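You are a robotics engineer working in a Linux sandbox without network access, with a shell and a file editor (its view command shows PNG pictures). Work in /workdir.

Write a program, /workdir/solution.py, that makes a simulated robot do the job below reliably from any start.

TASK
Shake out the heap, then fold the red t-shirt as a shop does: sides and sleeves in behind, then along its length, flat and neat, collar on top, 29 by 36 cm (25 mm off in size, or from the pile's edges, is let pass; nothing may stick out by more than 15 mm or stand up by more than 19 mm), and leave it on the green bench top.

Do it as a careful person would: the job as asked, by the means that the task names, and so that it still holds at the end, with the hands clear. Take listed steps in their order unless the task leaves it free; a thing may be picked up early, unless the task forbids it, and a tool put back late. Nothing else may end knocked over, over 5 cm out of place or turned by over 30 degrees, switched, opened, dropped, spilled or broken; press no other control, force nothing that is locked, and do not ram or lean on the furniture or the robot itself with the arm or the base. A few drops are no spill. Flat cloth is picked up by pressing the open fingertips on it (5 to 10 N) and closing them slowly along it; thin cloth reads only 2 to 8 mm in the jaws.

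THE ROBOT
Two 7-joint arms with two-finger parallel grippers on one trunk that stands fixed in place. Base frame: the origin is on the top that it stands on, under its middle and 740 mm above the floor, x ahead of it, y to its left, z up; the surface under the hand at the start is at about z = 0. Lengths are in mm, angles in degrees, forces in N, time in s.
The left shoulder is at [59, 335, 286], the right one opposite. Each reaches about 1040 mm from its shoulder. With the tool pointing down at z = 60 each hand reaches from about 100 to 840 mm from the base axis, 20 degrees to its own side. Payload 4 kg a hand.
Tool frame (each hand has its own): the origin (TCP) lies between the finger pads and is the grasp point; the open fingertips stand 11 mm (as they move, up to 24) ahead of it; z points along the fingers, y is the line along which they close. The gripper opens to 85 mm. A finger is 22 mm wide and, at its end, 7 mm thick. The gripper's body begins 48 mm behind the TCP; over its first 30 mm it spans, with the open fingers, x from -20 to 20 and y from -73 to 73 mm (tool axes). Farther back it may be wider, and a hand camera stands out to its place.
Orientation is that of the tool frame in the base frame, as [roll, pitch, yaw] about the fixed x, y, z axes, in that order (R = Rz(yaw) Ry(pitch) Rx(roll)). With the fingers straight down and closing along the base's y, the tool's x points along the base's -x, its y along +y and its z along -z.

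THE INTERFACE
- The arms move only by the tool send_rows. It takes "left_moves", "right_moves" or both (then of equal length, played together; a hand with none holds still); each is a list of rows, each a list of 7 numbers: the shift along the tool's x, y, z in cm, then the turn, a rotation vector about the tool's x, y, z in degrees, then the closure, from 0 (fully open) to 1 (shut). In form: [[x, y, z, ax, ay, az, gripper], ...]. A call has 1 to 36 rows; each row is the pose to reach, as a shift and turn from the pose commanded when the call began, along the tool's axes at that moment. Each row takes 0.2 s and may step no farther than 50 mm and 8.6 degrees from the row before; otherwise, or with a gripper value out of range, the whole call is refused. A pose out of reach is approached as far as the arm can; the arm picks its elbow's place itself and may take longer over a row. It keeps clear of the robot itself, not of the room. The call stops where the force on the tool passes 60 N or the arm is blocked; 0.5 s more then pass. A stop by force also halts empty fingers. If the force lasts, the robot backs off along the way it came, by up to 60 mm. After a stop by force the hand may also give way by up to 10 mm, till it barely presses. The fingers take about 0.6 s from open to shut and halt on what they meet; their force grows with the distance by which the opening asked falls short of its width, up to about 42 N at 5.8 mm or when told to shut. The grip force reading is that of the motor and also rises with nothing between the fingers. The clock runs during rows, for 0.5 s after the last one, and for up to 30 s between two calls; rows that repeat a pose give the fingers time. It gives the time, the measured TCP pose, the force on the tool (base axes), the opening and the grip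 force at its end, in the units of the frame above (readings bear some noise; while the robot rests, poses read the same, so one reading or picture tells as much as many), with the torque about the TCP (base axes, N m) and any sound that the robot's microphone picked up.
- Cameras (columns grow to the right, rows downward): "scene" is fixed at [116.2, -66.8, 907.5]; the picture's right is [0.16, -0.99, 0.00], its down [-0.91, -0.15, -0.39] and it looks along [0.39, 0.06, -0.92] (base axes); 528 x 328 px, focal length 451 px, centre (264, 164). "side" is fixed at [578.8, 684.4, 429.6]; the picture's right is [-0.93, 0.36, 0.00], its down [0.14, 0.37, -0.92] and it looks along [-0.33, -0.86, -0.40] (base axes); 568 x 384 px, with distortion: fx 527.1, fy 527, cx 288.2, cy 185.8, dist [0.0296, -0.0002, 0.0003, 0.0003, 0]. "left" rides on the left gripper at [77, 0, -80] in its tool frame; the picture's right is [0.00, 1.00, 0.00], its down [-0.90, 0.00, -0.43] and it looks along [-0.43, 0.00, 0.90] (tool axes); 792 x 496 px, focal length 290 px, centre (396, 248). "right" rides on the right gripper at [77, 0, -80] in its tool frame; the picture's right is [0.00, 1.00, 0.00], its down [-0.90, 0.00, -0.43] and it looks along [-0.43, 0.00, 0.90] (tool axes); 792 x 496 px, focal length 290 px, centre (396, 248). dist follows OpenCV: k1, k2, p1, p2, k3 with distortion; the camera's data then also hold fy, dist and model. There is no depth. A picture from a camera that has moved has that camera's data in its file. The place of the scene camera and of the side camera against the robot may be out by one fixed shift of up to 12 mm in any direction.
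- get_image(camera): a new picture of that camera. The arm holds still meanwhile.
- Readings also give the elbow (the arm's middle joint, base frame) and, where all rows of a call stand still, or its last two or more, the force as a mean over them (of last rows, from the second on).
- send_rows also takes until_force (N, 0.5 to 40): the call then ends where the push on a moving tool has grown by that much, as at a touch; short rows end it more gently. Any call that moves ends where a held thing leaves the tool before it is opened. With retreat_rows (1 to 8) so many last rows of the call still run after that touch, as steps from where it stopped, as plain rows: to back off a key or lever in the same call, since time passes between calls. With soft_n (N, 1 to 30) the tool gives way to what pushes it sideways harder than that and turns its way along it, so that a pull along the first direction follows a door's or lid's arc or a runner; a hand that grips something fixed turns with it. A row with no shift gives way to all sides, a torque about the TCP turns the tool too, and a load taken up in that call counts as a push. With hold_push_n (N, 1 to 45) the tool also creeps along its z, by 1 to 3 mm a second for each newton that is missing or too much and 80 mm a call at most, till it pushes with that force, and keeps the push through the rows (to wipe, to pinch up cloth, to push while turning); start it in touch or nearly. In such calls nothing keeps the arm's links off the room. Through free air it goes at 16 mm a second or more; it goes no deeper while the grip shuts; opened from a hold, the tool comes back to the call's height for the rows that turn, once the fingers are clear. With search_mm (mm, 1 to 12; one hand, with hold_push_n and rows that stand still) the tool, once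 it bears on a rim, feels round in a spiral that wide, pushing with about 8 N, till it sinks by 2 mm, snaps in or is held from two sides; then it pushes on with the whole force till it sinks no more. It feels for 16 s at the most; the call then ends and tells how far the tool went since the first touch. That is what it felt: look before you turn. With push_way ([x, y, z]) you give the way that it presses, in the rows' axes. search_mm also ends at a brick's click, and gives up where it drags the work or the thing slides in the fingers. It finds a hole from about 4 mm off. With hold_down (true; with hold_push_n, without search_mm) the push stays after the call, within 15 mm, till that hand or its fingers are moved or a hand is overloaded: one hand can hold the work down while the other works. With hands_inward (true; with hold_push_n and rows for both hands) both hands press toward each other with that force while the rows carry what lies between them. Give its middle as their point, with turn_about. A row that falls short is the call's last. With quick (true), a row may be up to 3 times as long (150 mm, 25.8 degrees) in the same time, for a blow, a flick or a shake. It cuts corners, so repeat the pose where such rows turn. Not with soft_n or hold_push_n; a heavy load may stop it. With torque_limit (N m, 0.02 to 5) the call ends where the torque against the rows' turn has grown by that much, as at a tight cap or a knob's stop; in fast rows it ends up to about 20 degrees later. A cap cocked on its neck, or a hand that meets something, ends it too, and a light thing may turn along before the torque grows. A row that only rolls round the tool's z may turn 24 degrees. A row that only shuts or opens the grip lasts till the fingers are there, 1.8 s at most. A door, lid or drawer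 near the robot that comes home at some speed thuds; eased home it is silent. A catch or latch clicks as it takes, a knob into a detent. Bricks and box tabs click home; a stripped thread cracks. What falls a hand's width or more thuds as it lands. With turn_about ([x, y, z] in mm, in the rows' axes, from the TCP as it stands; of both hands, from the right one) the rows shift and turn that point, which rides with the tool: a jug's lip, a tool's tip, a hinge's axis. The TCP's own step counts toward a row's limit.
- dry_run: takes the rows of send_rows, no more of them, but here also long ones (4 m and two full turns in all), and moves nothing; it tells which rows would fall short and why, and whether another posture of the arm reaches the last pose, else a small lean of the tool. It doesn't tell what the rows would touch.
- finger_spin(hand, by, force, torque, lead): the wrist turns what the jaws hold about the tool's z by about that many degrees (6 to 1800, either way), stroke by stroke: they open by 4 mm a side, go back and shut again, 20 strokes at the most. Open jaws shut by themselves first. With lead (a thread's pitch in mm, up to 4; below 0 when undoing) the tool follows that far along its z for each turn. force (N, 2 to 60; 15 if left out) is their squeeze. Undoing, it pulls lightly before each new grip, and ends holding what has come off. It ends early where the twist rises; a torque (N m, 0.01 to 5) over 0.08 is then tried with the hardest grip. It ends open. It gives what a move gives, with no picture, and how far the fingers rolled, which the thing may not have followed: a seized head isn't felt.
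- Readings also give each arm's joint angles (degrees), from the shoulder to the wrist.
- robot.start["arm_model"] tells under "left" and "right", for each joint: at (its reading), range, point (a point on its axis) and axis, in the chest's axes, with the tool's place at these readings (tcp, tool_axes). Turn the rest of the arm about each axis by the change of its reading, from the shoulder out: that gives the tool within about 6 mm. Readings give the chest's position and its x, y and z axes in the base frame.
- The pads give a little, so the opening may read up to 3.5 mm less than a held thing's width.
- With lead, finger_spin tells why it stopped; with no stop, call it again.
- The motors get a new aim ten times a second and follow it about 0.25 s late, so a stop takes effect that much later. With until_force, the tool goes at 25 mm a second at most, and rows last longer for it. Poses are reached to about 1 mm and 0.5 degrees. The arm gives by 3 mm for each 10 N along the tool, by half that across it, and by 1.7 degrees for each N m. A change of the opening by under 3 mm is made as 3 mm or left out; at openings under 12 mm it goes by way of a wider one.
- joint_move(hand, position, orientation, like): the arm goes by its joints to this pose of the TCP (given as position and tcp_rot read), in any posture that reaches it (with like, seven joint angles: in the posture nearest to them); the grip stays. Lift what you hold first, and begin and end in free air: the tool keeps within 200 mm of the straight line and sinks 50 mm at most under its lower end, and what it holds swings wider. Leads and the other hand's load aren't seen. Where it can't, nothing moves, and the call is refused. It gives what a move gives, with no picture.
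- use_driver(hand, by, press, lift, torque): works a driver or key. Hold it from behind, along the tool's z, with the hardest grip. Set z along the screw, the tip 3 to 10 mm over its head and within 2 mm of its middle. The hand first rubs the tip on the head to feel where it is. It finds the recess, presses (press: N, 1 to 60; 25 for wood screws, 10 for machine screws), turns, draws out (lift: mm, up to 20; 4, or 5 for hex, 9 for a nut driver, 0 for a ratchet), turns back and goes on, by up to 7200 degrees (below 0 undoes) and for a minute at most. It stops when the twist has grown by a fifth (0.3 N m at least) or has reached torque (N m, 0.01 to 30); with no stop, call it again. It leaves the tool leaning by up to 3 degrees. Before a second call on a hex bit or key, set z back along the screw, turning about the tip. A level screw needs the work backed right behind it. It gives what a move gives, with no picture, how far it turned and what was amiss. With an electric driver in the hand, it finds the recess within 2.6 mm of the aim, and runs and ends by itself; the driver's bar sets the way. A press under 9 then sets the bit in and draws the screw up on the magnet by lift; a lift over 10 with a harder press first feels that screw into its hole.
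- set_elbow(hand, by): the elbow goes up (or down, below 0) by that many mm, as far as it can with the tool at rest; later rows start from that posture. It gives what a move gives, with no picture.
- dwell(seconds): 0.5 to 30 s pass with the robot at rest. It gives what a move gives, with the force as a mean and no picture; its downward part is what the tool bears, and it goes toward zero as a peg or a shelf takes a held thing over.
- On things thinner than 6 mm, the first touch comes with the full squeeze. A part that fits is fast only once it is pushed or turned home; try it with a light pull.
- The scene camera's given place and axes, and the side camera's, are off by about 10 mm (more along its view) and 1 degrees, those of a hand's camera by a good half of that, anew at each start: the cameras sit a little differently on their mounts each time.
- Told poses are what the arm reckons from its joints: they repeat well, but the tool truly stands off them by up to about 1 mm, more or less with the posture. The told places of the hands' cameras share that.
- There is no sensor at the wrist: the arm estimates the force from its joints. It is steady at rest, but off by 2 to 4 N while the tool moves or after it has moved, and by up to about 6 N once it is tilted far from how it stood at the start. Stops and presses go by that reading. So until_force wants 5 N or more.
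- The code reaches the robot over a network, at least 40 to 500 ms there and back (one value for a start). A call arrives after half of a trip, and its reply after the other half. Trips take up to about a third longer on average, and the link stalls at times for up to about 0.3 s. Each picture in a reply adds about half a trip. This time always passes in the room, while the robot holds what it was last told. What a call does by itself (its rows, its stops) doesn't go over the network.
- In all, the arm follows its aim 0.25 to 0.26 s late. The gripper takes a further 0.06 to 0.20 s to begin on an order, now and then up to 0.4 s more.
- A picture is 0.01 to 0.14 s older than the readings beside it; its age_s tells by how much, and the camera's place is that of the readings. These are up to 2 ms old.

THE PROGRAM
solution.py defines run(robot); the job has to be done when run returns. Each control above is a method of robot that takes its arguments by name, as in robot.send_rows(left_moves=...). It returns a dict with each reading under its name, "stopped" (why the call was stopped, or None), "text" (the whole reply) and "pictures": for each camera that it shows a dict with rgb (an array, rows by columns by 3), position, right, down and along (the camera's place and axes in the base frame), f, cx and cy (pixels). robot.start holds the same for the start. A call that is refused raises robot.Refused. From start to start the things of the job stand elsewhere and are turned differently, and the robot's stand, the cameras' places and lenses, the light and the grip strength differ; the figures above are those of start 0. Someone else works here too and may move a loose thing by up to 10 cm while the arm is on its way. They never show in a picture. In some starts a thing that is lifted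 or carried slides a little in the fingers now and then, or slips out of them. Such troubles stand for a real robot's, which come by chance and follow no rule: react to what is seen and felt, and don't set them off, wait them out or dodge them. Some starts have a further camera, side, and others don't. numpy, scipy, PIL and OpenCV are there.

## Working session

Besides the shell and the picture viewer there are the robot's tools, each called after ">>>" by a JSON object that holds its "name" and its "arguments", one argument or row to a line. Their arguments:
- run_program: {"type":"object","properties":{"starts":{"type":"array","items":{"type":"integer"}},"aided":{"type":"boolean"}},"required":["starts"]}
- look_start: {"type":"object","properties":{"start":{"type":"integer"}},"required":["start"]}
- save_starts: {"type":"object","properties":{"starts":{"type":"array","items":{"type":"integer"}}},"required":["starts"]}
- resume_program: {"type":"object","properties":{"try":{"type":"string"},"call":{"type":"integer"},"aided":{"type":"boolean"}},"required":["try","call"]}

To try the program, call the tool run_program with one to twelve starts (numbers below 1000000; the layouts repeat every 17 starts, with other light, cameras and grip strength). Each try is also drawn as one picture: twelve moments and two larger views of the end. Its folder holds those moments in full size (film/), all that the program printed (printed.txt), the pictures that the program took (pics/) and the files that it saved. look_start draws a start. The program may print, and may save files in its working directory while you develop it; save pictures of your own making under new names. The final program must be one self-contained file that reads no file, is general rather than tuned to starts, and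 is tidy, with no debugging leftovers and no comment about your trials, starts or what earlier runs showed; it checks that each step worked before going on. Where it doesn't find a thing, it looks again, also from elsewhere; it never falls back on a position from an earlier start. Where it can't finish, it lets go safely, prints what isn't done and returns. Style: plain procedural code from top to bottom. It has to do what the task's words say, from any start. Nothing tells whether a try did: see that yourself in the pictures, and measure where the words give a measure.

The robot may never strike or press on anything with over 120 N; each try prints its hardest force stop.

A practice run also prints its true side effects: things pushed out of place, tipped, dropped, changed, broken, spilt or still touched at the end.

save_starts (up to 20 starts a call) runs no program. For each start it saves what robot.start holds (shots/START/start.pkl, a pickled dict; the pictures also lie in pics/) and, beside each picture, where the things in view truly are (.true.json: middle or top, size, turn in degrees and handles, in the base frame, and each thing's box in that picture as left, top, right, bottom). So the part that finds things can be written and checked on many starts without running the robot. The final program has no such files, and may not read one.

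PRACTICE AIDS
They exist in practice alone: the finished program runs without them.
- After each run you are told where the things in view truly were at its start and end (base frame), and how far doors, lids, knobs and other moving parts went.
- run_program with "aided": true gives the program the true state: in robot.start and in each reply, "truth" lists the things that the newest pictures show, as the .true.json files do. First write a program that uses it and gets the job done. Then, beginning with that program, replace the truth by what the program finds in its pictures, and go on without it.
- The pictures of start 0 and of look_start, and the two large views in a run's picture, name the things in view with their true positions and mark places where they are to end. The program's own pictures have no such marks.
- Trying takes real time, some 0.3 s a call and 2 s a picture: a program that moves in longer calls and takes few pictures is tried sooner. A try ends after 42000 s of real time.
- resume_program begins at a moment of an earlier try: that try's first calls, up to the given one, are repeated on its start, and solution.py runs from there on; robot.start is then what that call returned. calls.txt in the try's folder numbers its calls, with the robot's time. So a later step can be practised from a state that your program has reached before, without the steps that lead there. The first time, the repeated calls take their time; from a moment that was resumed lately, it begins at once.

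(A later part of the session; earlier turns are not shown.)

```bash
cd /workdir && wc -l src/* && cat src/a_motion.py
```

```text
  356 src/a_motion.py
  244 src/b_vision.py
  259 src/c_shirt.py
  180 src/d_hands.py
   81 src/d_plans.py
  379 src/e_steps.py
   50 src/z_dev.py
 1549 total
"""Shake out a heaped t-shirt and fold it as a shop does, with two arms and their hand cameras."""
import contextlib
import itertools

import cv2
import numpy as np
from scipy.optimize import least_squares
from scipy.spatial import cKDTree
from scipy.spatial.transform import Rotation as Rot

HANDS = ("left", "right")
OTHER = {"left": "right", "right": "left"}
SIDE = {"left": 1, "right": -1}
UPPER_ARM, FOREARM, WRIST_TO_TIPS, SHOULDER_HEIGHT = 420.8, 314.3, 331.0, 286.0
# Balls that cover a gripper, its camera and the wrist: tool x, y, z and radius.
HAND_BALLS = np.array([[0, 0, 8, 14], [0, 45, -60, 28], [0, -45, -60, 28], [0, 0, -100, 44], [80, 0, -82, 22],
                       [-45, 0, -110, 24], [55, 24, -155, 26], [55, -24, -155, 26], [0, 0, -170, 46],
                       [0, 0, -240, 52], [0, 0, -310, 56]], float)
ARM_RADII = np.r_[HAND_BALLS[:, 3], 50, 50, 50, 58, 52, 52, 52]
JOINT_MARGINS, MOST_RISK = np.array([8, 8, 8, 3, 8, 5, 10]), 24

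# What is known of the robot and the room, and the last readings.
W = {}


class Trouble(Exception):
    """A step did not work out."""


class OutOfReach(Trouble):
    """A step can't be done where the shirt lies."""


def unit(v):
    return np.asarray(v, float) / max(np.linalg.norm(v), 1e-9)


def heading(v):
    return np.degrees(np.arctan2(v[1], v[0]))


def direction(angle):
    return np.array([np.cos(np.radians(angle)), np.sin(np.radians(angle))])


def axes_of(angle):
    """Rows: the direction at this angle, and the one to its left."""
    return np.array([direction(angle), direction(angle + 90)])


def wrap(angle):
    return (angle + 180) % 360 - 180


def at(xy, z):
    return np.array([xy[0], xy[1], z], float)


# ---------------------------------------------------------------- arms
# A hand's state: the place of its fingertips (3), the way in which its camera stands out (yaw), the opening,
# and its lean (2) beyond the tilt that the arm needs at that place.

def load_arms(start):
    W["arm"], W["shoulder"], W["state"] = {}, {}, {}
    chest = np.array(start["chest position"], float)
    for hand in HANDS:
        model = start["arm_model"][hand]
        axes = np.array([unit(a) for a in model["axis"]])
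        points = np.array(model["point"]) + chest
        W["arm"][hand] = dict(at=np.array(model["at"]), limits=np.array(model["range"]).T, axes=axes, points=points,
                              skew=np.array([np.cross(np.eye(3), a) for a in axes]), tcp=model["tcp"] + chest,
                              tool=Rot.from_matrix(np.array(model["tool_axes"]).T).as_matrix())
        W["shoulder"][hand] = points[0, :2]
        sync(hand)


def forward(hand, q):
    """Tool place and axes, and the joints' places and axes, for a stack of postures."""
    arm = W["arm"][hand]
    a = np.radians(q - arm["at"])[..., None, None]
    turns = np.eye(3) + np.sin(a) * arm["skew"] + (1 - np.cos(a)) * (arm["skew"] @ arm["skew"])
    links = np.diff(np.vstack([arm["points"], arm["tcp"]]), axis=0)
    for j in range(1, 7):
        turns[:, j] = turns[:, j - 1] @ turns[:, j]
    ends = arm["points"][0] + np.cumsum((turns @ links[..., None])[..., 0], axis=1)
    joints = np.concatenate([np.broadcast_to(arm["points"][0], (len(q), 1, 3)), ends[:, :6]], axis=1)
    return ends[:, 6], turns[:, 6] @ arm["tool"], joints, (turns @ arm["axes"][..., None])[..., 0]


def cover(place, turn, joints):
    shoulder, elbow, wrist = joints[:, 1:2], joints[:, 3:4], joints[:, 5:6]
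    return np.concatenate([place[:, None] + HAND_BALLS[:, :3] @ turn.transpose(0, 2, 1),
                           wrist + (elbow - wrist) * np.array([.25, .5, .75, 1])[:, None],
                           elbow + (shoulder - elbow) * np.array([.25, .5, .75])[:, None]], axis=1)


def follow(hand, places, turns):
    """Postures that the arm takes along several paths, the balls that cover it, and how far it falls short."""
    low, high = W["arm"][hand]["limits"]
    q = np.tile(np.array(W["reply"][hand + "_joint angles"], float), (len(places), 1))
    place, turn, joints, axes = forward(hand, q)
    postures, balls, short = [], [], []
    for k in range(places.shape[1]):
        for step in range(3):
            d = turns[:, k] @ turn.transpose(0, 2, 1)
            error = np.c_[(places[:, k] - place) / 300, (d - d.transpose(0, 2, 1))[:, [2, 0, 1], [1, 2, 0]] / 2]
            if step == 2:
                break
            jac = np.concatenate([np.cross(axes, place[:, None] - joints) / 300, axes], axis=2)
            jac = jac * ((q > low) & (q < high) | (step == 0))[..., None]
            dq = jac @ np.linalg.solve(jac.transpose(0, 2, 1) @ jac + 1e-3 * np.eye(6), error[..., None])
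            q = np.clip(q + np.clip(np.degrees(dq[..., 0]), -25, 25), low, high)
            place, turn, joints, axes = forward(hand, q)
        postures.append(q)
        balls.append(cover(place, turn, joints))
        short.append(300 * np.linalg.norm(error, axis=1))
    return np.stack(postures, 1), np.stack(balls, 1), np.stack(short, 1)


def tilt_for(hand, places):
    """The least tilt of the fingers (a rotation vector) that leaves the arm at ease and the wrist off the wall."""
    out = places[:, :2] - W["shoulder"][hand]
    reach = np.linalg.norm(out, axis=1)[:, None]
    tilts = np.arange(-35, 120, 1.0)
    a = reach - WRIST_TO_TIPS * np.sin(np.radians(tilts))
    b = places[:, 2:] + WRIST_TO_TIPS * np.cos(np.radians(tilts)) - SHOULDER_HEIGHT
    span = np.hypot(a, b)
    bend = np.arccos(np.clip((span ** 2 - UPPER_ARM ** 2 - FOREARM ** 2) / (2 * UPPER_ARM * FOREARM), -1, 1))
    lift = np.arctan2(a, b) - np.arctan2(FOREARM * np.sin(bend), UPPER_ARM + FOREARM * np.cos(bend))
    wrist = 180 - tilts - np.degrees(lift + bend)
    strain = ((np.maximum(span - 700, 0) / 3) ** 2 + (np.maximum(275 - span, 0) / 3) ** 2
              + np.maximum(wrist - 100, 0) ** 2 + np.maximum(12 - wrist, 0) ** 2 + (np.maximum(90 - a, 0) / 10) ** 2)
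    cost = strain + 2 * np.abs(tilts)
    weight = np.exp(cost.min(1, keepdims=True) - cost)
    tilt = np.c_[out[:, 1], -out[:, 0]] / reach * ((weight * tilts).sum(1) / weight.sum(1))[:, None]
    if "bench" in W:
        back, left = W["bench"]["axes"]
        need = np.clip((places[:, :2] @ back - W["bench"]["wall"] + 130) / 3, -90, 32)
        tilt -= np.maximum(need + tilt @ left, 0)[:, None] * left
    return tilt


def tips_ahead(opening):
    """How far the fingertips stand ahead of the TCP."""
    return 11 + 53 * (np.cos(np.arcsin((opening / 2 - 5.1) / 57)) - 0.755)


def tips_offset(turns, opening):
    """From the TCP to the middle between the fingertips, taken at the height of their lowest corner."""
    axes = turns.as_matrix()
    sag = 8 * np.abs(axes[..., 2, 0:1]) + opening / 2 * np.abs(axes[..., 2, 1:2])
    return axes[..., 2] * tips_ahead(opening) - sag * [0, 0, 1]


def tool_poses(hand, states):
    places, index = np.unique(states[:, :3].round(3), axis=0, return_inverse=True)
    lean = np.c_[tilt_for(hand, places)[index.ravel()] + states[:, 5:7], np.zeros(len(states))]
    upright = Rot.from_euler("xz", np.c_[np.full(len(states), 180), states[:, 3]], degrees=True)
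    turns = Rot.from_rotvec(lean, degrees=True) * upright
    return states[:, :3] - tips_offset(turns, states[:, 4:5]), turns


def azimuth(hand, place):
    return heading(np.asarray(place[:2]) - W["shoulder"][hand])


def sync(hand):
    """Take the hand's state from its readings."""
    reply = W["reply"]
    turn = Rot.from_euler("xyz", reply[hand + "_tcp_rot"], degrees=True)
    z = turn.apply([0, 0, 1])
    opening = W["state"][hand][4] if hand in W["state"] else min(reply[hand + "_gripper_width"], 85)
    place = reply[hand + "_position"] + tips_offset(turn, opening)
    lean = unit(np.cross([0, 0, -1], z)) * np.degrees(np.arccos(np.clip(-z[2], -1, 1)))
    yaw = heading((Rot.from_rotvec(-lean, degrees=True) * turn).apply([1, 0, 0]))
    near = azimuth(hand, place) - SIDE[hand] * reply[hand + "_joint angles"][6]
    W["state"][hand] = np.r_[place, near + wrap(yaw - near), opening, lean[:2] - tilt_for(hand, place[None])[0]]


def place_of(hand):
    return W["state"][hand][:3].copy()


def pose(place=None, yaw=None, opening=None, lean=None, play=0):
    """A hand's goal; what is left out stays as it is, and the place may shift by about the play if need be."""
    goal = np.r_[np.full(7, np.nan), play]
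    for part, value in ((slice(0, 3), place), (3, yaw), (4, opening), (slice(5, 7), lean)):
        if value is not None:
            goal[part] = value
    return goal


# A way is a dict of goals by hand, maybe with a speed or a number of rows.

def goals_of(ways):
    """The present states of both hands, and then their goals in each way."""
    return np.array([[np.r_[W["state"][hand], 0] for hand in HANDS]]
                    + [[way.get(hand, pose()) for hand in HANDS] for way in ways])


def filled(goals):
    states = goals[..., :7].copy()
    for k in range(1, states.shape[-3]):
        states[..., k, :, :] = np.where(np.isnan(states[..., k, :, :]), states[..., k - 1, :, :], states[..., k, :, :])
    return states


def pacing(ways, quick=False, parts=12):
    """For each row that it takes to go through the ways, the share that each of their goals has in it."""
    states, fine = filled(goals_of(ways)), np.linspace(0, 1, parts + 1)
    between = states[:-1, None] + fine[:, None, None] * np.diff(states, axis=0)[:, None]
    speeds, need = np.array([(way.get("speed", 235), way.get("rows", 1) / parts) for way in ways]).T[..., None]
    for k, hand in enumerate(HANDS):
        places, turns = tool_poses(hand, between[:, :, k].reshape(-1, 7))
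        angles = np.r_[np.degrees((turns[:-1].inv() * turns[1:]).magnitude()), 0].reshape(len(ways), -1)[:, :-1]
        lengths = np.linalg.norm(np.diff(places.reshape(len(ways), -1, 3), axis=1), axis=2)
        need = np.maximum(need, np.maximum(angles / (20 if quick else 7.4), 5 * lengths / speeds))
    phases = []
    for k, steps in enumerate(need):
        clock, count = np.r_[0, np.cumsum(steps)], int(np.ceil(steps.sum() - 0.02))
        phases.extend(k + np.interp(np.linspace(0, clock[-1], count + 1)[1:], clock, fine))
    return np.maximum(1 - np.abs(np.array(phases)[:, None] - np.arange(len(ways) + 1)), 0)


def trace(ways, quick=False, parts=12):
    """Row by row states of both hands."""
    return np.tensordot(pacing(ways, quick, parts), filled(goals_of(ways)), 1)


def room_gaps(balls):
    """Least clearance between an arm and the walls, the things past the bench's end, the post and the arms' feet."""
    x, y, z = balls[..., 0], balls[..., 1], balls[..., 2]
    gaps = np.hypot(x + 0.2 * np.maximum(z - 90, 0), y) - np.where(z < 150, 65, 25)
    for foot in W["shoulder"].values():
        apart = np.hypot(np.hypot(x - foot[0], y - foot[1]), np.maximum(z - SHOULDER_HEIGHT, 0)) - 50
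        gaps[..., :-3] = np.minimum(gaps, apart)[..., :-3]
    gaps[..., 1:] = np.minimum(gaps, z)[..., 1:]
    if "bench" in W:
        bench = W["bench"]
        back, left = np.moveaxis(balls[..., :2] @ bench["axes"].T, -1, 0)
        gaps = np.minimum(gaps, np.minimum(bench["wall"] - back, left - bench["right"]))
        for past, height in ((80, 100), (200, 350)):
            gaps = np.minimum(gaps, np.hypot(np.maximum(bench["left"] + past - left, 0), np.maximum(z - height, 0)))
    return (gaps - ARM_RADII).min(-1)


def rehearse(traces):
    """For each row of several traces, by how much (in mm or degrees) the arms would fall short, or come nearer to
    a joint's end, to the room or to each other than is safe. What is too near already counts if it gets nearer."""
    start = np.broadcast_to(goals_of([])[..., :7], (len(traces), 1, 2, 7))
    traces, faults, bodies = np.concatenate([start, traces], axis=1), [], []
    for k, hand in enumerate(HANDS):
        paths, index = np.unique(traces[:, :, k].round(3), axis=0, return_inverse=True)
        places, turns = tool_poses(hand, paths.reshape(-1, 7))
        q, body, short = follow(hand, places.reshape(len(paths), -1, 3), turns.as_matrix().reshape(len(paths), -1, 3, 3))
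        low, high = W["arm"][hand]["limits"]
        ends = np.maximum(JOINT_MARGINS - np.minimum(q - low, high - q), 0).sum(2)
        faults += [fault[index.ravel()] for fault in (2 * short - 3, ends, 16 - room_gaps(body))]
        bodies.append(body[index.ravel()].astype(np.float32))
    squares = [(body ** 2).sum(-1) for body in bodies]
    apart = np.sqrt(np.abs(squares[0][..., None] + squares[1][..., None, :] - 2 * bodies[0] @ bodies[1].swapaxes(2, 3)))
    faults = np.maximum(np.stack(faults + [18 - (apart - ARM_RADII[:, None] - ARM_RADII).min((2, 3))], -1), 0)
    return np.maximum(faults[:, 1:] - faults[:, :1], 0)


def ease(ways):
    """Turn and lean the hands, and shift the goals that have play, as little as lets the arms get through.

    Gives the new ways, the risk that is left, and a measure of how much was changed.
    """
    goals, shares = goals_of(ways), pacing(ways)
    states, give = filled(goals), np.zeros(goals.shape)
    travelled = np.linalg.norm(np.diff(states[..., :2], axis=0), axis=-1)
    free = np.maximum(np.minimum(travelled / 100, 1), states[1:, :, 2] > 150) * ~np.isnan(goals[1:, :, :7]).all(-1)
    give[1:, :, [3, 5, 6]] = (free * (free > 0.3))[..., None] * [12, 8, 8]
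    give[..., :2], give[..., 2] = goals[..., 7:] / 5, np.minimum(goals[..., 7], states[..., 2] - 100) / 5
    pressing = (states[..., 2] < 4) & (states[..., 4] > 0)
    tilts = np.stack([tilt_for(hand, states[:, k, :3]) for k, hand in enumerate(HANDS)], 1)

    def outcome(xs):
        change = np.zeros((len(xs),) + goals.shape)
        change[:, give > 0] = xs * give[give > 0]
        turned = np.cumsum(change[..., :7] * [0, 0, 0, 1, 0, 1, 1], axis=1)
        varied = filled(goals + change * (np.arange(8) < 3)) + turned
        faults = rehearse(np.einsum("rk,nkhs->nrhs", shares, varied))
        askew = ((tilts + varied[..., 5:7]) * np.moveaxis(direction(varied[..., 3]), 0, -1)).sum(-1)[:, pressing]
        strain = np.c_[xs, (turned[..., [3, 5, 6]] / [20, 12, 12]).reshape(len(xs), -1), 1.5 * askew]
        return varied, faults, strain

    def errors(xs):
        _, faults, strain = outcome(xs)
        return np.c_[faults.reshape(len(xs), -1), strain]

    def slopes(x):
        tried = errors(x + 0.1 * np.eye(len(x) + 1, len(x), -1))
        return (tried[1:] - tried[0]).T / 0.1

    x = np.zeros((give > 0).sum())
    (varied,), (faults,), (strain,) = outcome(x[None])
    if len(x) and faults.max(0).sum() > 3:
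        x = least_squares(lambda x: errors(x[None])[0], x, slopes, ftol=0.02, max_nfev=14).x
        (varied,), (faults,), (strain,) = outcome(x[None])
    ways = [dict(way, **dict(zip(HANDS, np.c_[state, [0, 0]]))) for way, state in zip(ways, varied[1:])]
    return ways, faults.max(0).sum(), np.linalg.norm(strain)


def choose(plans, costs=0):
    """The best of several lists of ways: its index, its eased ways, its risk and how awkward it is."""
    traces = [trace(ways) for ways in plans]
    lengths = np.array([len(rows) for rows in traces])
    faults = rehearse(np.array([rows[np.minimum(np.arange(lengths.max()), len(rows) - 1)] for rows in traces]))
    costs, found = lengths / 2 + costs, []
    for k in np.argsort(costs + np.sqrt((faults ** 2).sum((1, 2))) / 3)[:8]:
        ways, risk, strain = ease(plans[k])
        found.append(dict(index=k, ways=ways, risk=risk, bother=4 * max(risk - 3, 0) + 2 * strain))
        if risk < 5 and strain < 6:
            break
    log("choose of", len(plans), [(int(f["index"]), round(f["bother"]), round(f["risk"])) for f in found], why(min(found, key=lambda plan: costs[plan["index"]] + plan["bother"])["ways"]))  #DEV
    return min(found, key=lambda plan: costs[plan["index"]] + plan["bother"])


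def play(rows, **options):
    """Send a trace; it is trouble if it doesn't run to its end."""
    hands = [k for k, hand in enumerate(HANDS) if not np.allclose(rows[:, k], W["state"][hand])] or [0]
    for first in range(0, len(rows), 36):
        call, ends = {}, {}
        for k in hands:
            hand, states = HANDS[k], rows[first:first + 36, k]
            places, turns = tool_poses(hand, np.vstack([W["state"][hand], states]))
            back = turns[0].inv()
            call[hand + "_moves"] = np.c_[back.apply(places[1:] - places[0]) / 10,
                                          (back * turns[1:]).as_rotvec(degrees=True),
                                          np.clip(1 - states[:, 4] / 85, 0, 1)].tolist()
            ends[hand] = states[-1].copy(), places[-1]
        reply = W["reply"] = W["robot"].send_rows(**call, **options)
        missed = 0
        for hand, (state, place) in ends.items():
            if not reply["stopped"]:
                W["state"][hand] = state
            elif reply[hand + "_gripper_width"] > 16 or W["state"][hand][4] > 0:
                W["state"][hand][4] = min(reply[hand + "_gripper_width"], 85)
            miss = np.linalg.norm(place - reply[hand + "_position"])
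            missed = max(missed, miss)
            if reply["stopped"] or miss > 15 or miss > 5 and state[2] > 100 and state[4] > 0:
                sync(hand)
        report(call, options, missed)  #DEV
        if reply["stopped"] or missed > 30:
            raise Trouble(reply["stopped"] or "an arm fell short")


def move(*ways, quick=False):
    ways, risk, strain = ease(ways)
    log("risk", round(risk), "strain", round(strain, 1), why(ways)) if risk > 2 or strain > 1 else None  #DEV
    if risk > MOST_RISK:
        raise Trouble("the way is not free")
    play(trace(ways, quick, 96), **({"quick": True} if quick else {}))
```

```bash
cd /workdir && cat src/b_vision.py
```

```text
# ---------------------------------------------------------------- pictures

CELL = 2.0
CORNER = np.array([-400.0, -1100.0])
GRID = np.stack(np.meshgrid(CORNER[0] + CELL * np.arange(700), CORNER[1] + CELL * np.arange(1100), indexing="ij"),
                -1).astype(np.float32)


def shoot(camera):
    return labelled(W["robot"].get_image(camera=camera)["pictures"][camera], camera)


def labelled(picture, camera):
    """A picture with its camera's name and the pixels that the hand's own fingers leave free."""
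    free = np.ones(np.shape(picture["rgb"])[:2], np.uint8)
    if camera in HANDS:
        half, tips = W["state"][camera][4] / 2, tips_ahead(W["state"][camera][4]) + 4
        for side in (1, -1):
            finger = np.array([(-14, half - 5, tips), (-14, half + 11, tips), (14, half - 5, tips - 10),
                               (16, half + 27, -24), (22, half + 60, -50), (40, half - 12, -40)]) * [1, side, 1]
            seen = (finger - [77, 0, -80]) @ np.array([[0, 1, 0], [-0.902, 0, -0.431], [-0.431, 0, 0.902]]).T
            pixels = [picture["cx"], picture["cy"]] + picture["f"] * seen[:, :2] / seen[:, 2:]
            cv2.fillConvexPoly(free, cv2.convexHull(pixels.astype(np.int32)), 0)
        free[int(picture["cy"] + 0.74 * picture["f"]):] = 0
    return dict(picture, name=camera, free=free > 0)


def camera_of(picture, fix=None):
    """The camera's place and its axes (columns), set right by what the survey found."""
    axes = np.array([picture[k] for k in ("right", "down", "along")], float).T
    if fix is None:
        fix = W["fix"].get(picture["name"], np.zeros(6))
    return picture["position"] + axes @ fix[:3], axes @ Rot.from_rotvec(fix[3:], degrees=True).as_matrix()


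def to_bench(picture, pixels, fix=None):
    """Where the rays through these pixels meet the bench top, and how long they are."""
    place, axes = camera_of(picture, fix)
    rays = np.c_[(pixels + 0.5 - [picture["cx"], picture["cy"]]) / picture["f"], np.ones(len(pixels))] @ axes.T
    depth = place[2] / np.maximum(-rays[:, 2], 0.05)
    return place[:2] + rays[:, :2] * depth[:, None], depth * np.linalg.norm(rays, axis=1)


def sample(picture, image, points, height):
    """An image's values at points of a level plane; zero where the camera doesn't see them."""
    place, axes = camera_of(picture)
    seen = points @ axes[:2].astype(np.float32) + ((at((0, 0), height) - place) @ axes).astype(np.float32)
    scale = np.float32(picture["f"]) / np.maximum(seen[..., 2], 1e-3)
    return cv2.remap(image, (seen[..., 0] * scale + np.float32(picture["cx"] - 0.5)).clip(-9, 9999),
                     (seen[..., 1] * scale + np.float32(picture["cy"] - 0.5)).clip(-9, 9999), cv2.INTER_LINEAR)


def colours(picture):
    """Masks of the red cloth, the green top and brown wood."""
    rgb = cv2.GaussianBlur(np.asarray(picture["rgb"], np.float32), (0, 0), 0.7) + 4
    red, blue = np.log(rgb[..., 0] / rgb[..., 1]), np.log(rgb[..., 2] / rgb[..., 1])
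    if picture["name"] not in W["cast"]:
        greenish = (red < -0.1) & (blue < -0.05) & (rgb[..., 1] > 35) & picture["free"]
        if greenish.sum() > 2000:
            W["cast"][picture["name"]] = np.median(red[greenish]), np.median(blue[greenish])
    top_red, top_blue = W["cast"].get(picture["name"], (-0.35, -0.3))
    red, blue = red - top_red, blue - top_blue
    warm = (red > 0.65) & picture["free"]
    cloth = warm & (blue > -0.14) & (blue + 0.9 * red > 0.67)
    return cloth, (red < 0.14) & (np.abs(blue) < 0.16) & (rgb[..., 1] > 20) & picture["free"], warm & ~cloth


def cell_of(points):
    index = np.round((np.asarray(points) - CORNER) / CELL).astype(int)
    return index[..., 0].clip(0, GRID.shape[0] - 1), index[..., 1].clip(0, GRID.shape[1] - 1)


def disc(radius):
    return cv2.getStructuringElement(cv2.MORPH_ELLIPSE, (2 * int(radius / CELL) + 1,) * 2)


def evidence(pictures):
    """For each cell of the bench and each picture, how much it shows cloth and how much bare top."""
    cloth, bare = [], []
    for picture in pictures:
        red, green, wood = colours(picture)
        both = sample(picture, np.dstack([red, green, wood]).astype(np.float32), GRID, 2.0)
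        cloth.append(both[..., 0])
        bare.append(both[..., 1] + both[..., 2])
    return np.array(cloth), np.array(bare)


def shirt_mask(pictures, footprint=False):
    """The shirt as seen from above; with footprint, only where no picture shows the bare top."""
    cloth, bare = evidence(pictures)
    if footprint:
        mask = (cloth.max(0) > 0.5) & (bare.max(0) < 0.5)
    else:
        near = np.array([1 / np.maximum(((GRID - np.float32(p["position"][:2])) ** 2).sum(-1) + p["position"][2] ** 2,
                                        1) ** 2 for p in pictures])
        mask = (((cloth - bare) * near).sum(0) > 0) & (cloth.max(0) > 0.3)
    mask = cv2.morphologyEx((mask & W["area"]).astype(np.uint8), cv2.MORPH_OPEN, disc(3))
    count, labels, stats, _ = cv2.connectedComponentsWithStats(cv2.morphologyEx(mask, cv2.MORPH_CLOSE, disc(4)))
    on_bench = np.bincount(labels[W["top"]], minlength=count)[1:]
    if count < 2 or on_bench.max() * CELL ** 2 < 1000:
        return None
    outer = cv2.findContours((labels == 1 + on_bench.argmax()).astype(np.uint8), cv2.RETR_EXTERNAL,
                             cv2.CHAIN_APPROX_NONE)[0]
    return cv2.drawContours(np.zeros_like(mask), outer, 0, 1, -1)


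def outline_of(mask):
    contour = max(cv2.findContours(mask, cv2.RETR_EXTERNAL, cv2.CHAIN_APPROX_NONE)[0], key=len)
    return CORNER + CELL * contour[:, 0, ::-1]


# ---------------------------------------------------------------- the room

def green_rim(picture):
    """Pixels on the rim of the green top, the rim's direction at each, and some pixels from its inside."""
    green = cv2.morphologyEx(colours(picture)[1].astype(np.uint8), cv2.MORPH_OPEN, np.ones((7, 7)))
    count, labels, stats, _ = cv2.connectedComponentsWithStats(green)
    green = ((stats[:, cv2.CC_STAT_AREA] > 5000)[labels] & (green > 0)).astype(np.uint8)
    rim = cv2.morphologyEx(green, cv2.MORPH_GRADIENT, np.ones((3, 3)))
    rim &= cv2.erode(picture["free"].astype(np.uint8), np.ones((13, 13)), borderValue=0)
    rows, columns = [index[::5] for index in np.nonzero(rim)]
    slope = np.gradient(cv2.GaussianBlur(green.astype(np.float32), (0, 0), 4))
    along = np.c_[slope[0][rows, columns], -slope[1][rows, columns]]
    along /= np.maximum(np.linalg.norm(along, axis=1, keepdims=True), 1e-9)
    return np.c_[columns, rows].astype(float), along, 4.0 * np.argwhere(green[::4, ::4])[:, ::-1]


def fit_bench(pictures):
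    """Fit a rectangle to the green top, and with it the small errors of the two hand cameras."""
    rims, alongs, insides = zip(*[green_rim(p) for p in pictures])
    rim, length = map(np.concatenate, zip(*[to_bench(p, r) for p, r in zip(pictures, rims)]))
    step = np.vstack([to_bench(p, r + a)[0] for p, r, a in zip(pictures, rims, alongs)]) - rim
    outward, weight = np.degrees(np.arctan2(step[:, 0], -step[:, 1])), 600 / length * (length < 1400)
    inside, far = map(np.concatenate, zip(*[to_bench(p, i[::7]) for p, i in zip(pictures, insides)]))
    inside = np.unique(np.round(inside[far < 1400] / 20), axis=0) * 20

    def edges(angle):
        """The places of the front, back, right and left edges if the top is turned so, and the votes for them."""
        found = []
        for out, facing in zip(np.kron(axes_of(angle), [[-1], [1]]), (180, 0, -90, 90)):
            bins = ((rim @ out + 2000) / 5).astype(int).clip(0, 800)
            votes = np.bincount(bins, (np.abs(wrap(outward - angle - facing)) < 10) * (weight > 0), 801)
            votes = np.convolve(votes[:800], [1, 2, 3, 3, 3, 2, 1], "same")
            nearest, farthest = np.percentile(inside @ out, [94, 99.7])
            votes[:int((nearest + 2000) / 5)] = 0
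            found.append((5 * votes.argmax() - 1997.5 if votes.max() > 250 else farthest, votes.max()))
        return np.array(found).T * [[-1, 1, -1, 1], [1, 1, 1, 1]]

    angle = max(np.arange(-45, 45, 1.0), key=lambda angle: edges(angle)[1].sum())
    if np.diff(edges(angle)[0]) @ [1, 0, -1] > 0:
        angle -= 90 * np.sign(angle)
    guess = np.r_[angle, edges(angle)[0], np.zeros(12)]
    spread = np.r_[5, [40] * 4, [4, 4, 9, 0.5, 0.5, 0.5] * 2]
    side = np.abs(wrap(outward[:, None] - angle - [180, 0, -90, 90])).argmin(1)
    weight *= (np.abs((outward - angle + 45) % 90 - 45) < 12) & (edges(angle)[1][side] > 250)

    def gaps(x):
        points = np.vstack([to_bench(p, r, x[5:].reshape(2, 6)[HANDS.index(p["name"])])[0]
                            for p, r in zip(pictures, rims)]) @ axes_of(x[0]).T
        return points[np.arange(len(side)), side // 2] - x[1 + side]

    x = guess
    for gate in (25, 12, 6):
        trust = weight * (np.abs(gaps(x)) * weight < gate) / 4
        x = least_squares(lambda x: np.r_[gaps(x) * trust, (x - guess) / spread], x,
                          loss="soft_l1", f_scale=0.5, x_scale=spread, max_nfev=12).x
    log("bench", x.round(2).tolist(), I(edges(angle)[1]), np.bincount(side[trust > 0]), np.abs(gaps(x)[trust > 0]).mean().round(2))  #DEV
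    W["fix"] = dict(zip(HANDS, x[5:].reshape(2, 6)))
    W["bench"] = dict(angle=x[0], axes=axes_of(x[0]), front=x[1], wall=x[2], right=x[3], left=x[4])
    for hand in HANDS:
        sync(hand)


def map_room(pictures):
    """Mark the bench top, and for each cell how far it is from anything on which cloth can't lie."""
    bench = W["bench"]
    back, left = np.moveaxis(GRID @ bench["axes"].T, -1, 0)
    strip = (back > bench["front"]) & (back < bench["wall"]) & (left > bench["right"])
    W["top"], W["area"] = strip & (left < bench["left"]), strip & (left < bench["left"] + 85)
    cloth, bare = evidence(pictures)
    seen = np.max([sample(p, p["free"].astype(np.float32), GRID, 2.0) for p in pictures], axis=0) > 0.5
    free = (((cloth + bare).max(0) > 0.5) | W["top"] & ~seen) & strip & (left < bench["left"] + 60)
    free = cv2.morphologyEx(free.astype(np.uint8), cv2.MORPH_CLOSE, disc(12))
    _, labels, stats, _ = cv2.connectedComponentsWithStats(1 - free)
    free[(stats[:, cv2.CC_STAT_AREA] * CELL ** 2 < 5000)[labels]] = 1
    for foot in (*W["shoulder"].values(), (0, 0)):
        free[np.linalg.norm(GRID - np.float32(foot), axis=-1) < 50] = 0
    W["room"] = CELL * (cv2.distanceTransform(free, cv2.DIST_L2, 5) - cv2.distanceTransform(1 - free, cv2.DIST_L2, 5))


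def reposture(hand, state):
    """Take a hand to this state by the arm's joints, into a posture with the elbow up."""
    (place,), turn = tool_poses(hand, state[None, :7])
    out = azimuth(hand, state)
    like = [-SIDE[hand] * out, 18, 0, 58, 0, 98, SIDE[hand] * wrap(out - state[3])]
    with contextlib.suppress(W["robot"].Refused):
        W["reply"] = W["robot"].joint_move(hand=hand, position=place.tolist(), like=np.array(like).tolist(),
                                           orientation=turn.as_euler("xyz", degrees=True)[0].tolist())
    log("joint_move", hand, I(state), I(W["reply"][hand + "_joint angles"]), W["reply"]["clock"])  #DEV
    sync(hand)


def raise_elbows(drift=25):
    """Bring an elbow that has drifted sideways back up."""
    for hand in HANDS:
        angles = W["reply"][hand + "_joint angles"]
        if (angles[1] < 0 or abs(angles[2]) > 85) and W["state"][hand][4] > 0:
            reposture(hand, W["state"][hand])
            angles = W["reply"][hand + "_joint angles"]
        if drift < abs(angles[2]) < 90 and angles[1] > 11:
            W["reply"] = W["robot"].set_elbow(hand=hand, by=100)
            log("elbow", hand, I(angles), I(W["reply"][hand + "_joint angles"]), W["reply"]["clock"])  #DEV
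            sync(hand)


def survey():
    """Look round from two spots well inside the green top; gives the pictures."""
    first = [labelled(p, name) for name, p in W["robot"].start["pictures"].items()]
    green = np.vstack([to_bench(p, green_rim(p)[2])[0] for p in first])
    hull = cv2.convexHull(green[np.linalg.norm(green, axis=1) < 1300].astype(np.float32))
    spots, merits = {}, {}
    for hand in HANDS:
        reach, angle = np.array(list(itertools.product((470, 430, 390, 350), range(-70, 71, 5)))).T
        spots[hand] = W["shoulder"][hand] + (reach * direction(angle)).T
        inside = [cv2.pointPolygonTest(hull, tuple(p), True) for p in spots[hand]]
        merits[hand] = (np.minimum(inside, 170) + 0.2 * reach - 0.3 * np.abs(angle)
                        - 0.03 * np.linalg.norm(spots[hand] - place_of(hand)[:2], axis=1))
    apart = (spots["left"][:, None] - spots["right"]) @ unit(place_of("left") - place_of("right"))[:2]
    merit = merits["left"][:, None] + merits["right"] + np.minimum(apart, 320)
    spots = {hand: spots[hand][k] for hand, k in zip(HANDS, np.unravel_index(merit.argmax(), merit.shape))}
    log("perch", spots)  #DEV
    ahead = np.mean([azimuth(hand, spots[hand]) for hand in HANDS])
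    move({hand: pose(at(spots[hand], 250), opening=85, lean=(0, 0)) for hand in HANDS},
         {hand: pose(yaw=ahead) for hand in HANDS})
    raise_elbows()
    pictures = [p for p in first if p["name"] in HANDS]
    for turn, height in ((80, 380), (-80, 380), (0, 380)):
        move({hand: pose(at(spots[hand], height), ahead + turn) for hand in HANDS})
        pictures += [shoot(hand) for hand in HANDS]
    fit_bench(pictures)
    map_room(pictures)
    return pictures[-6:]
```

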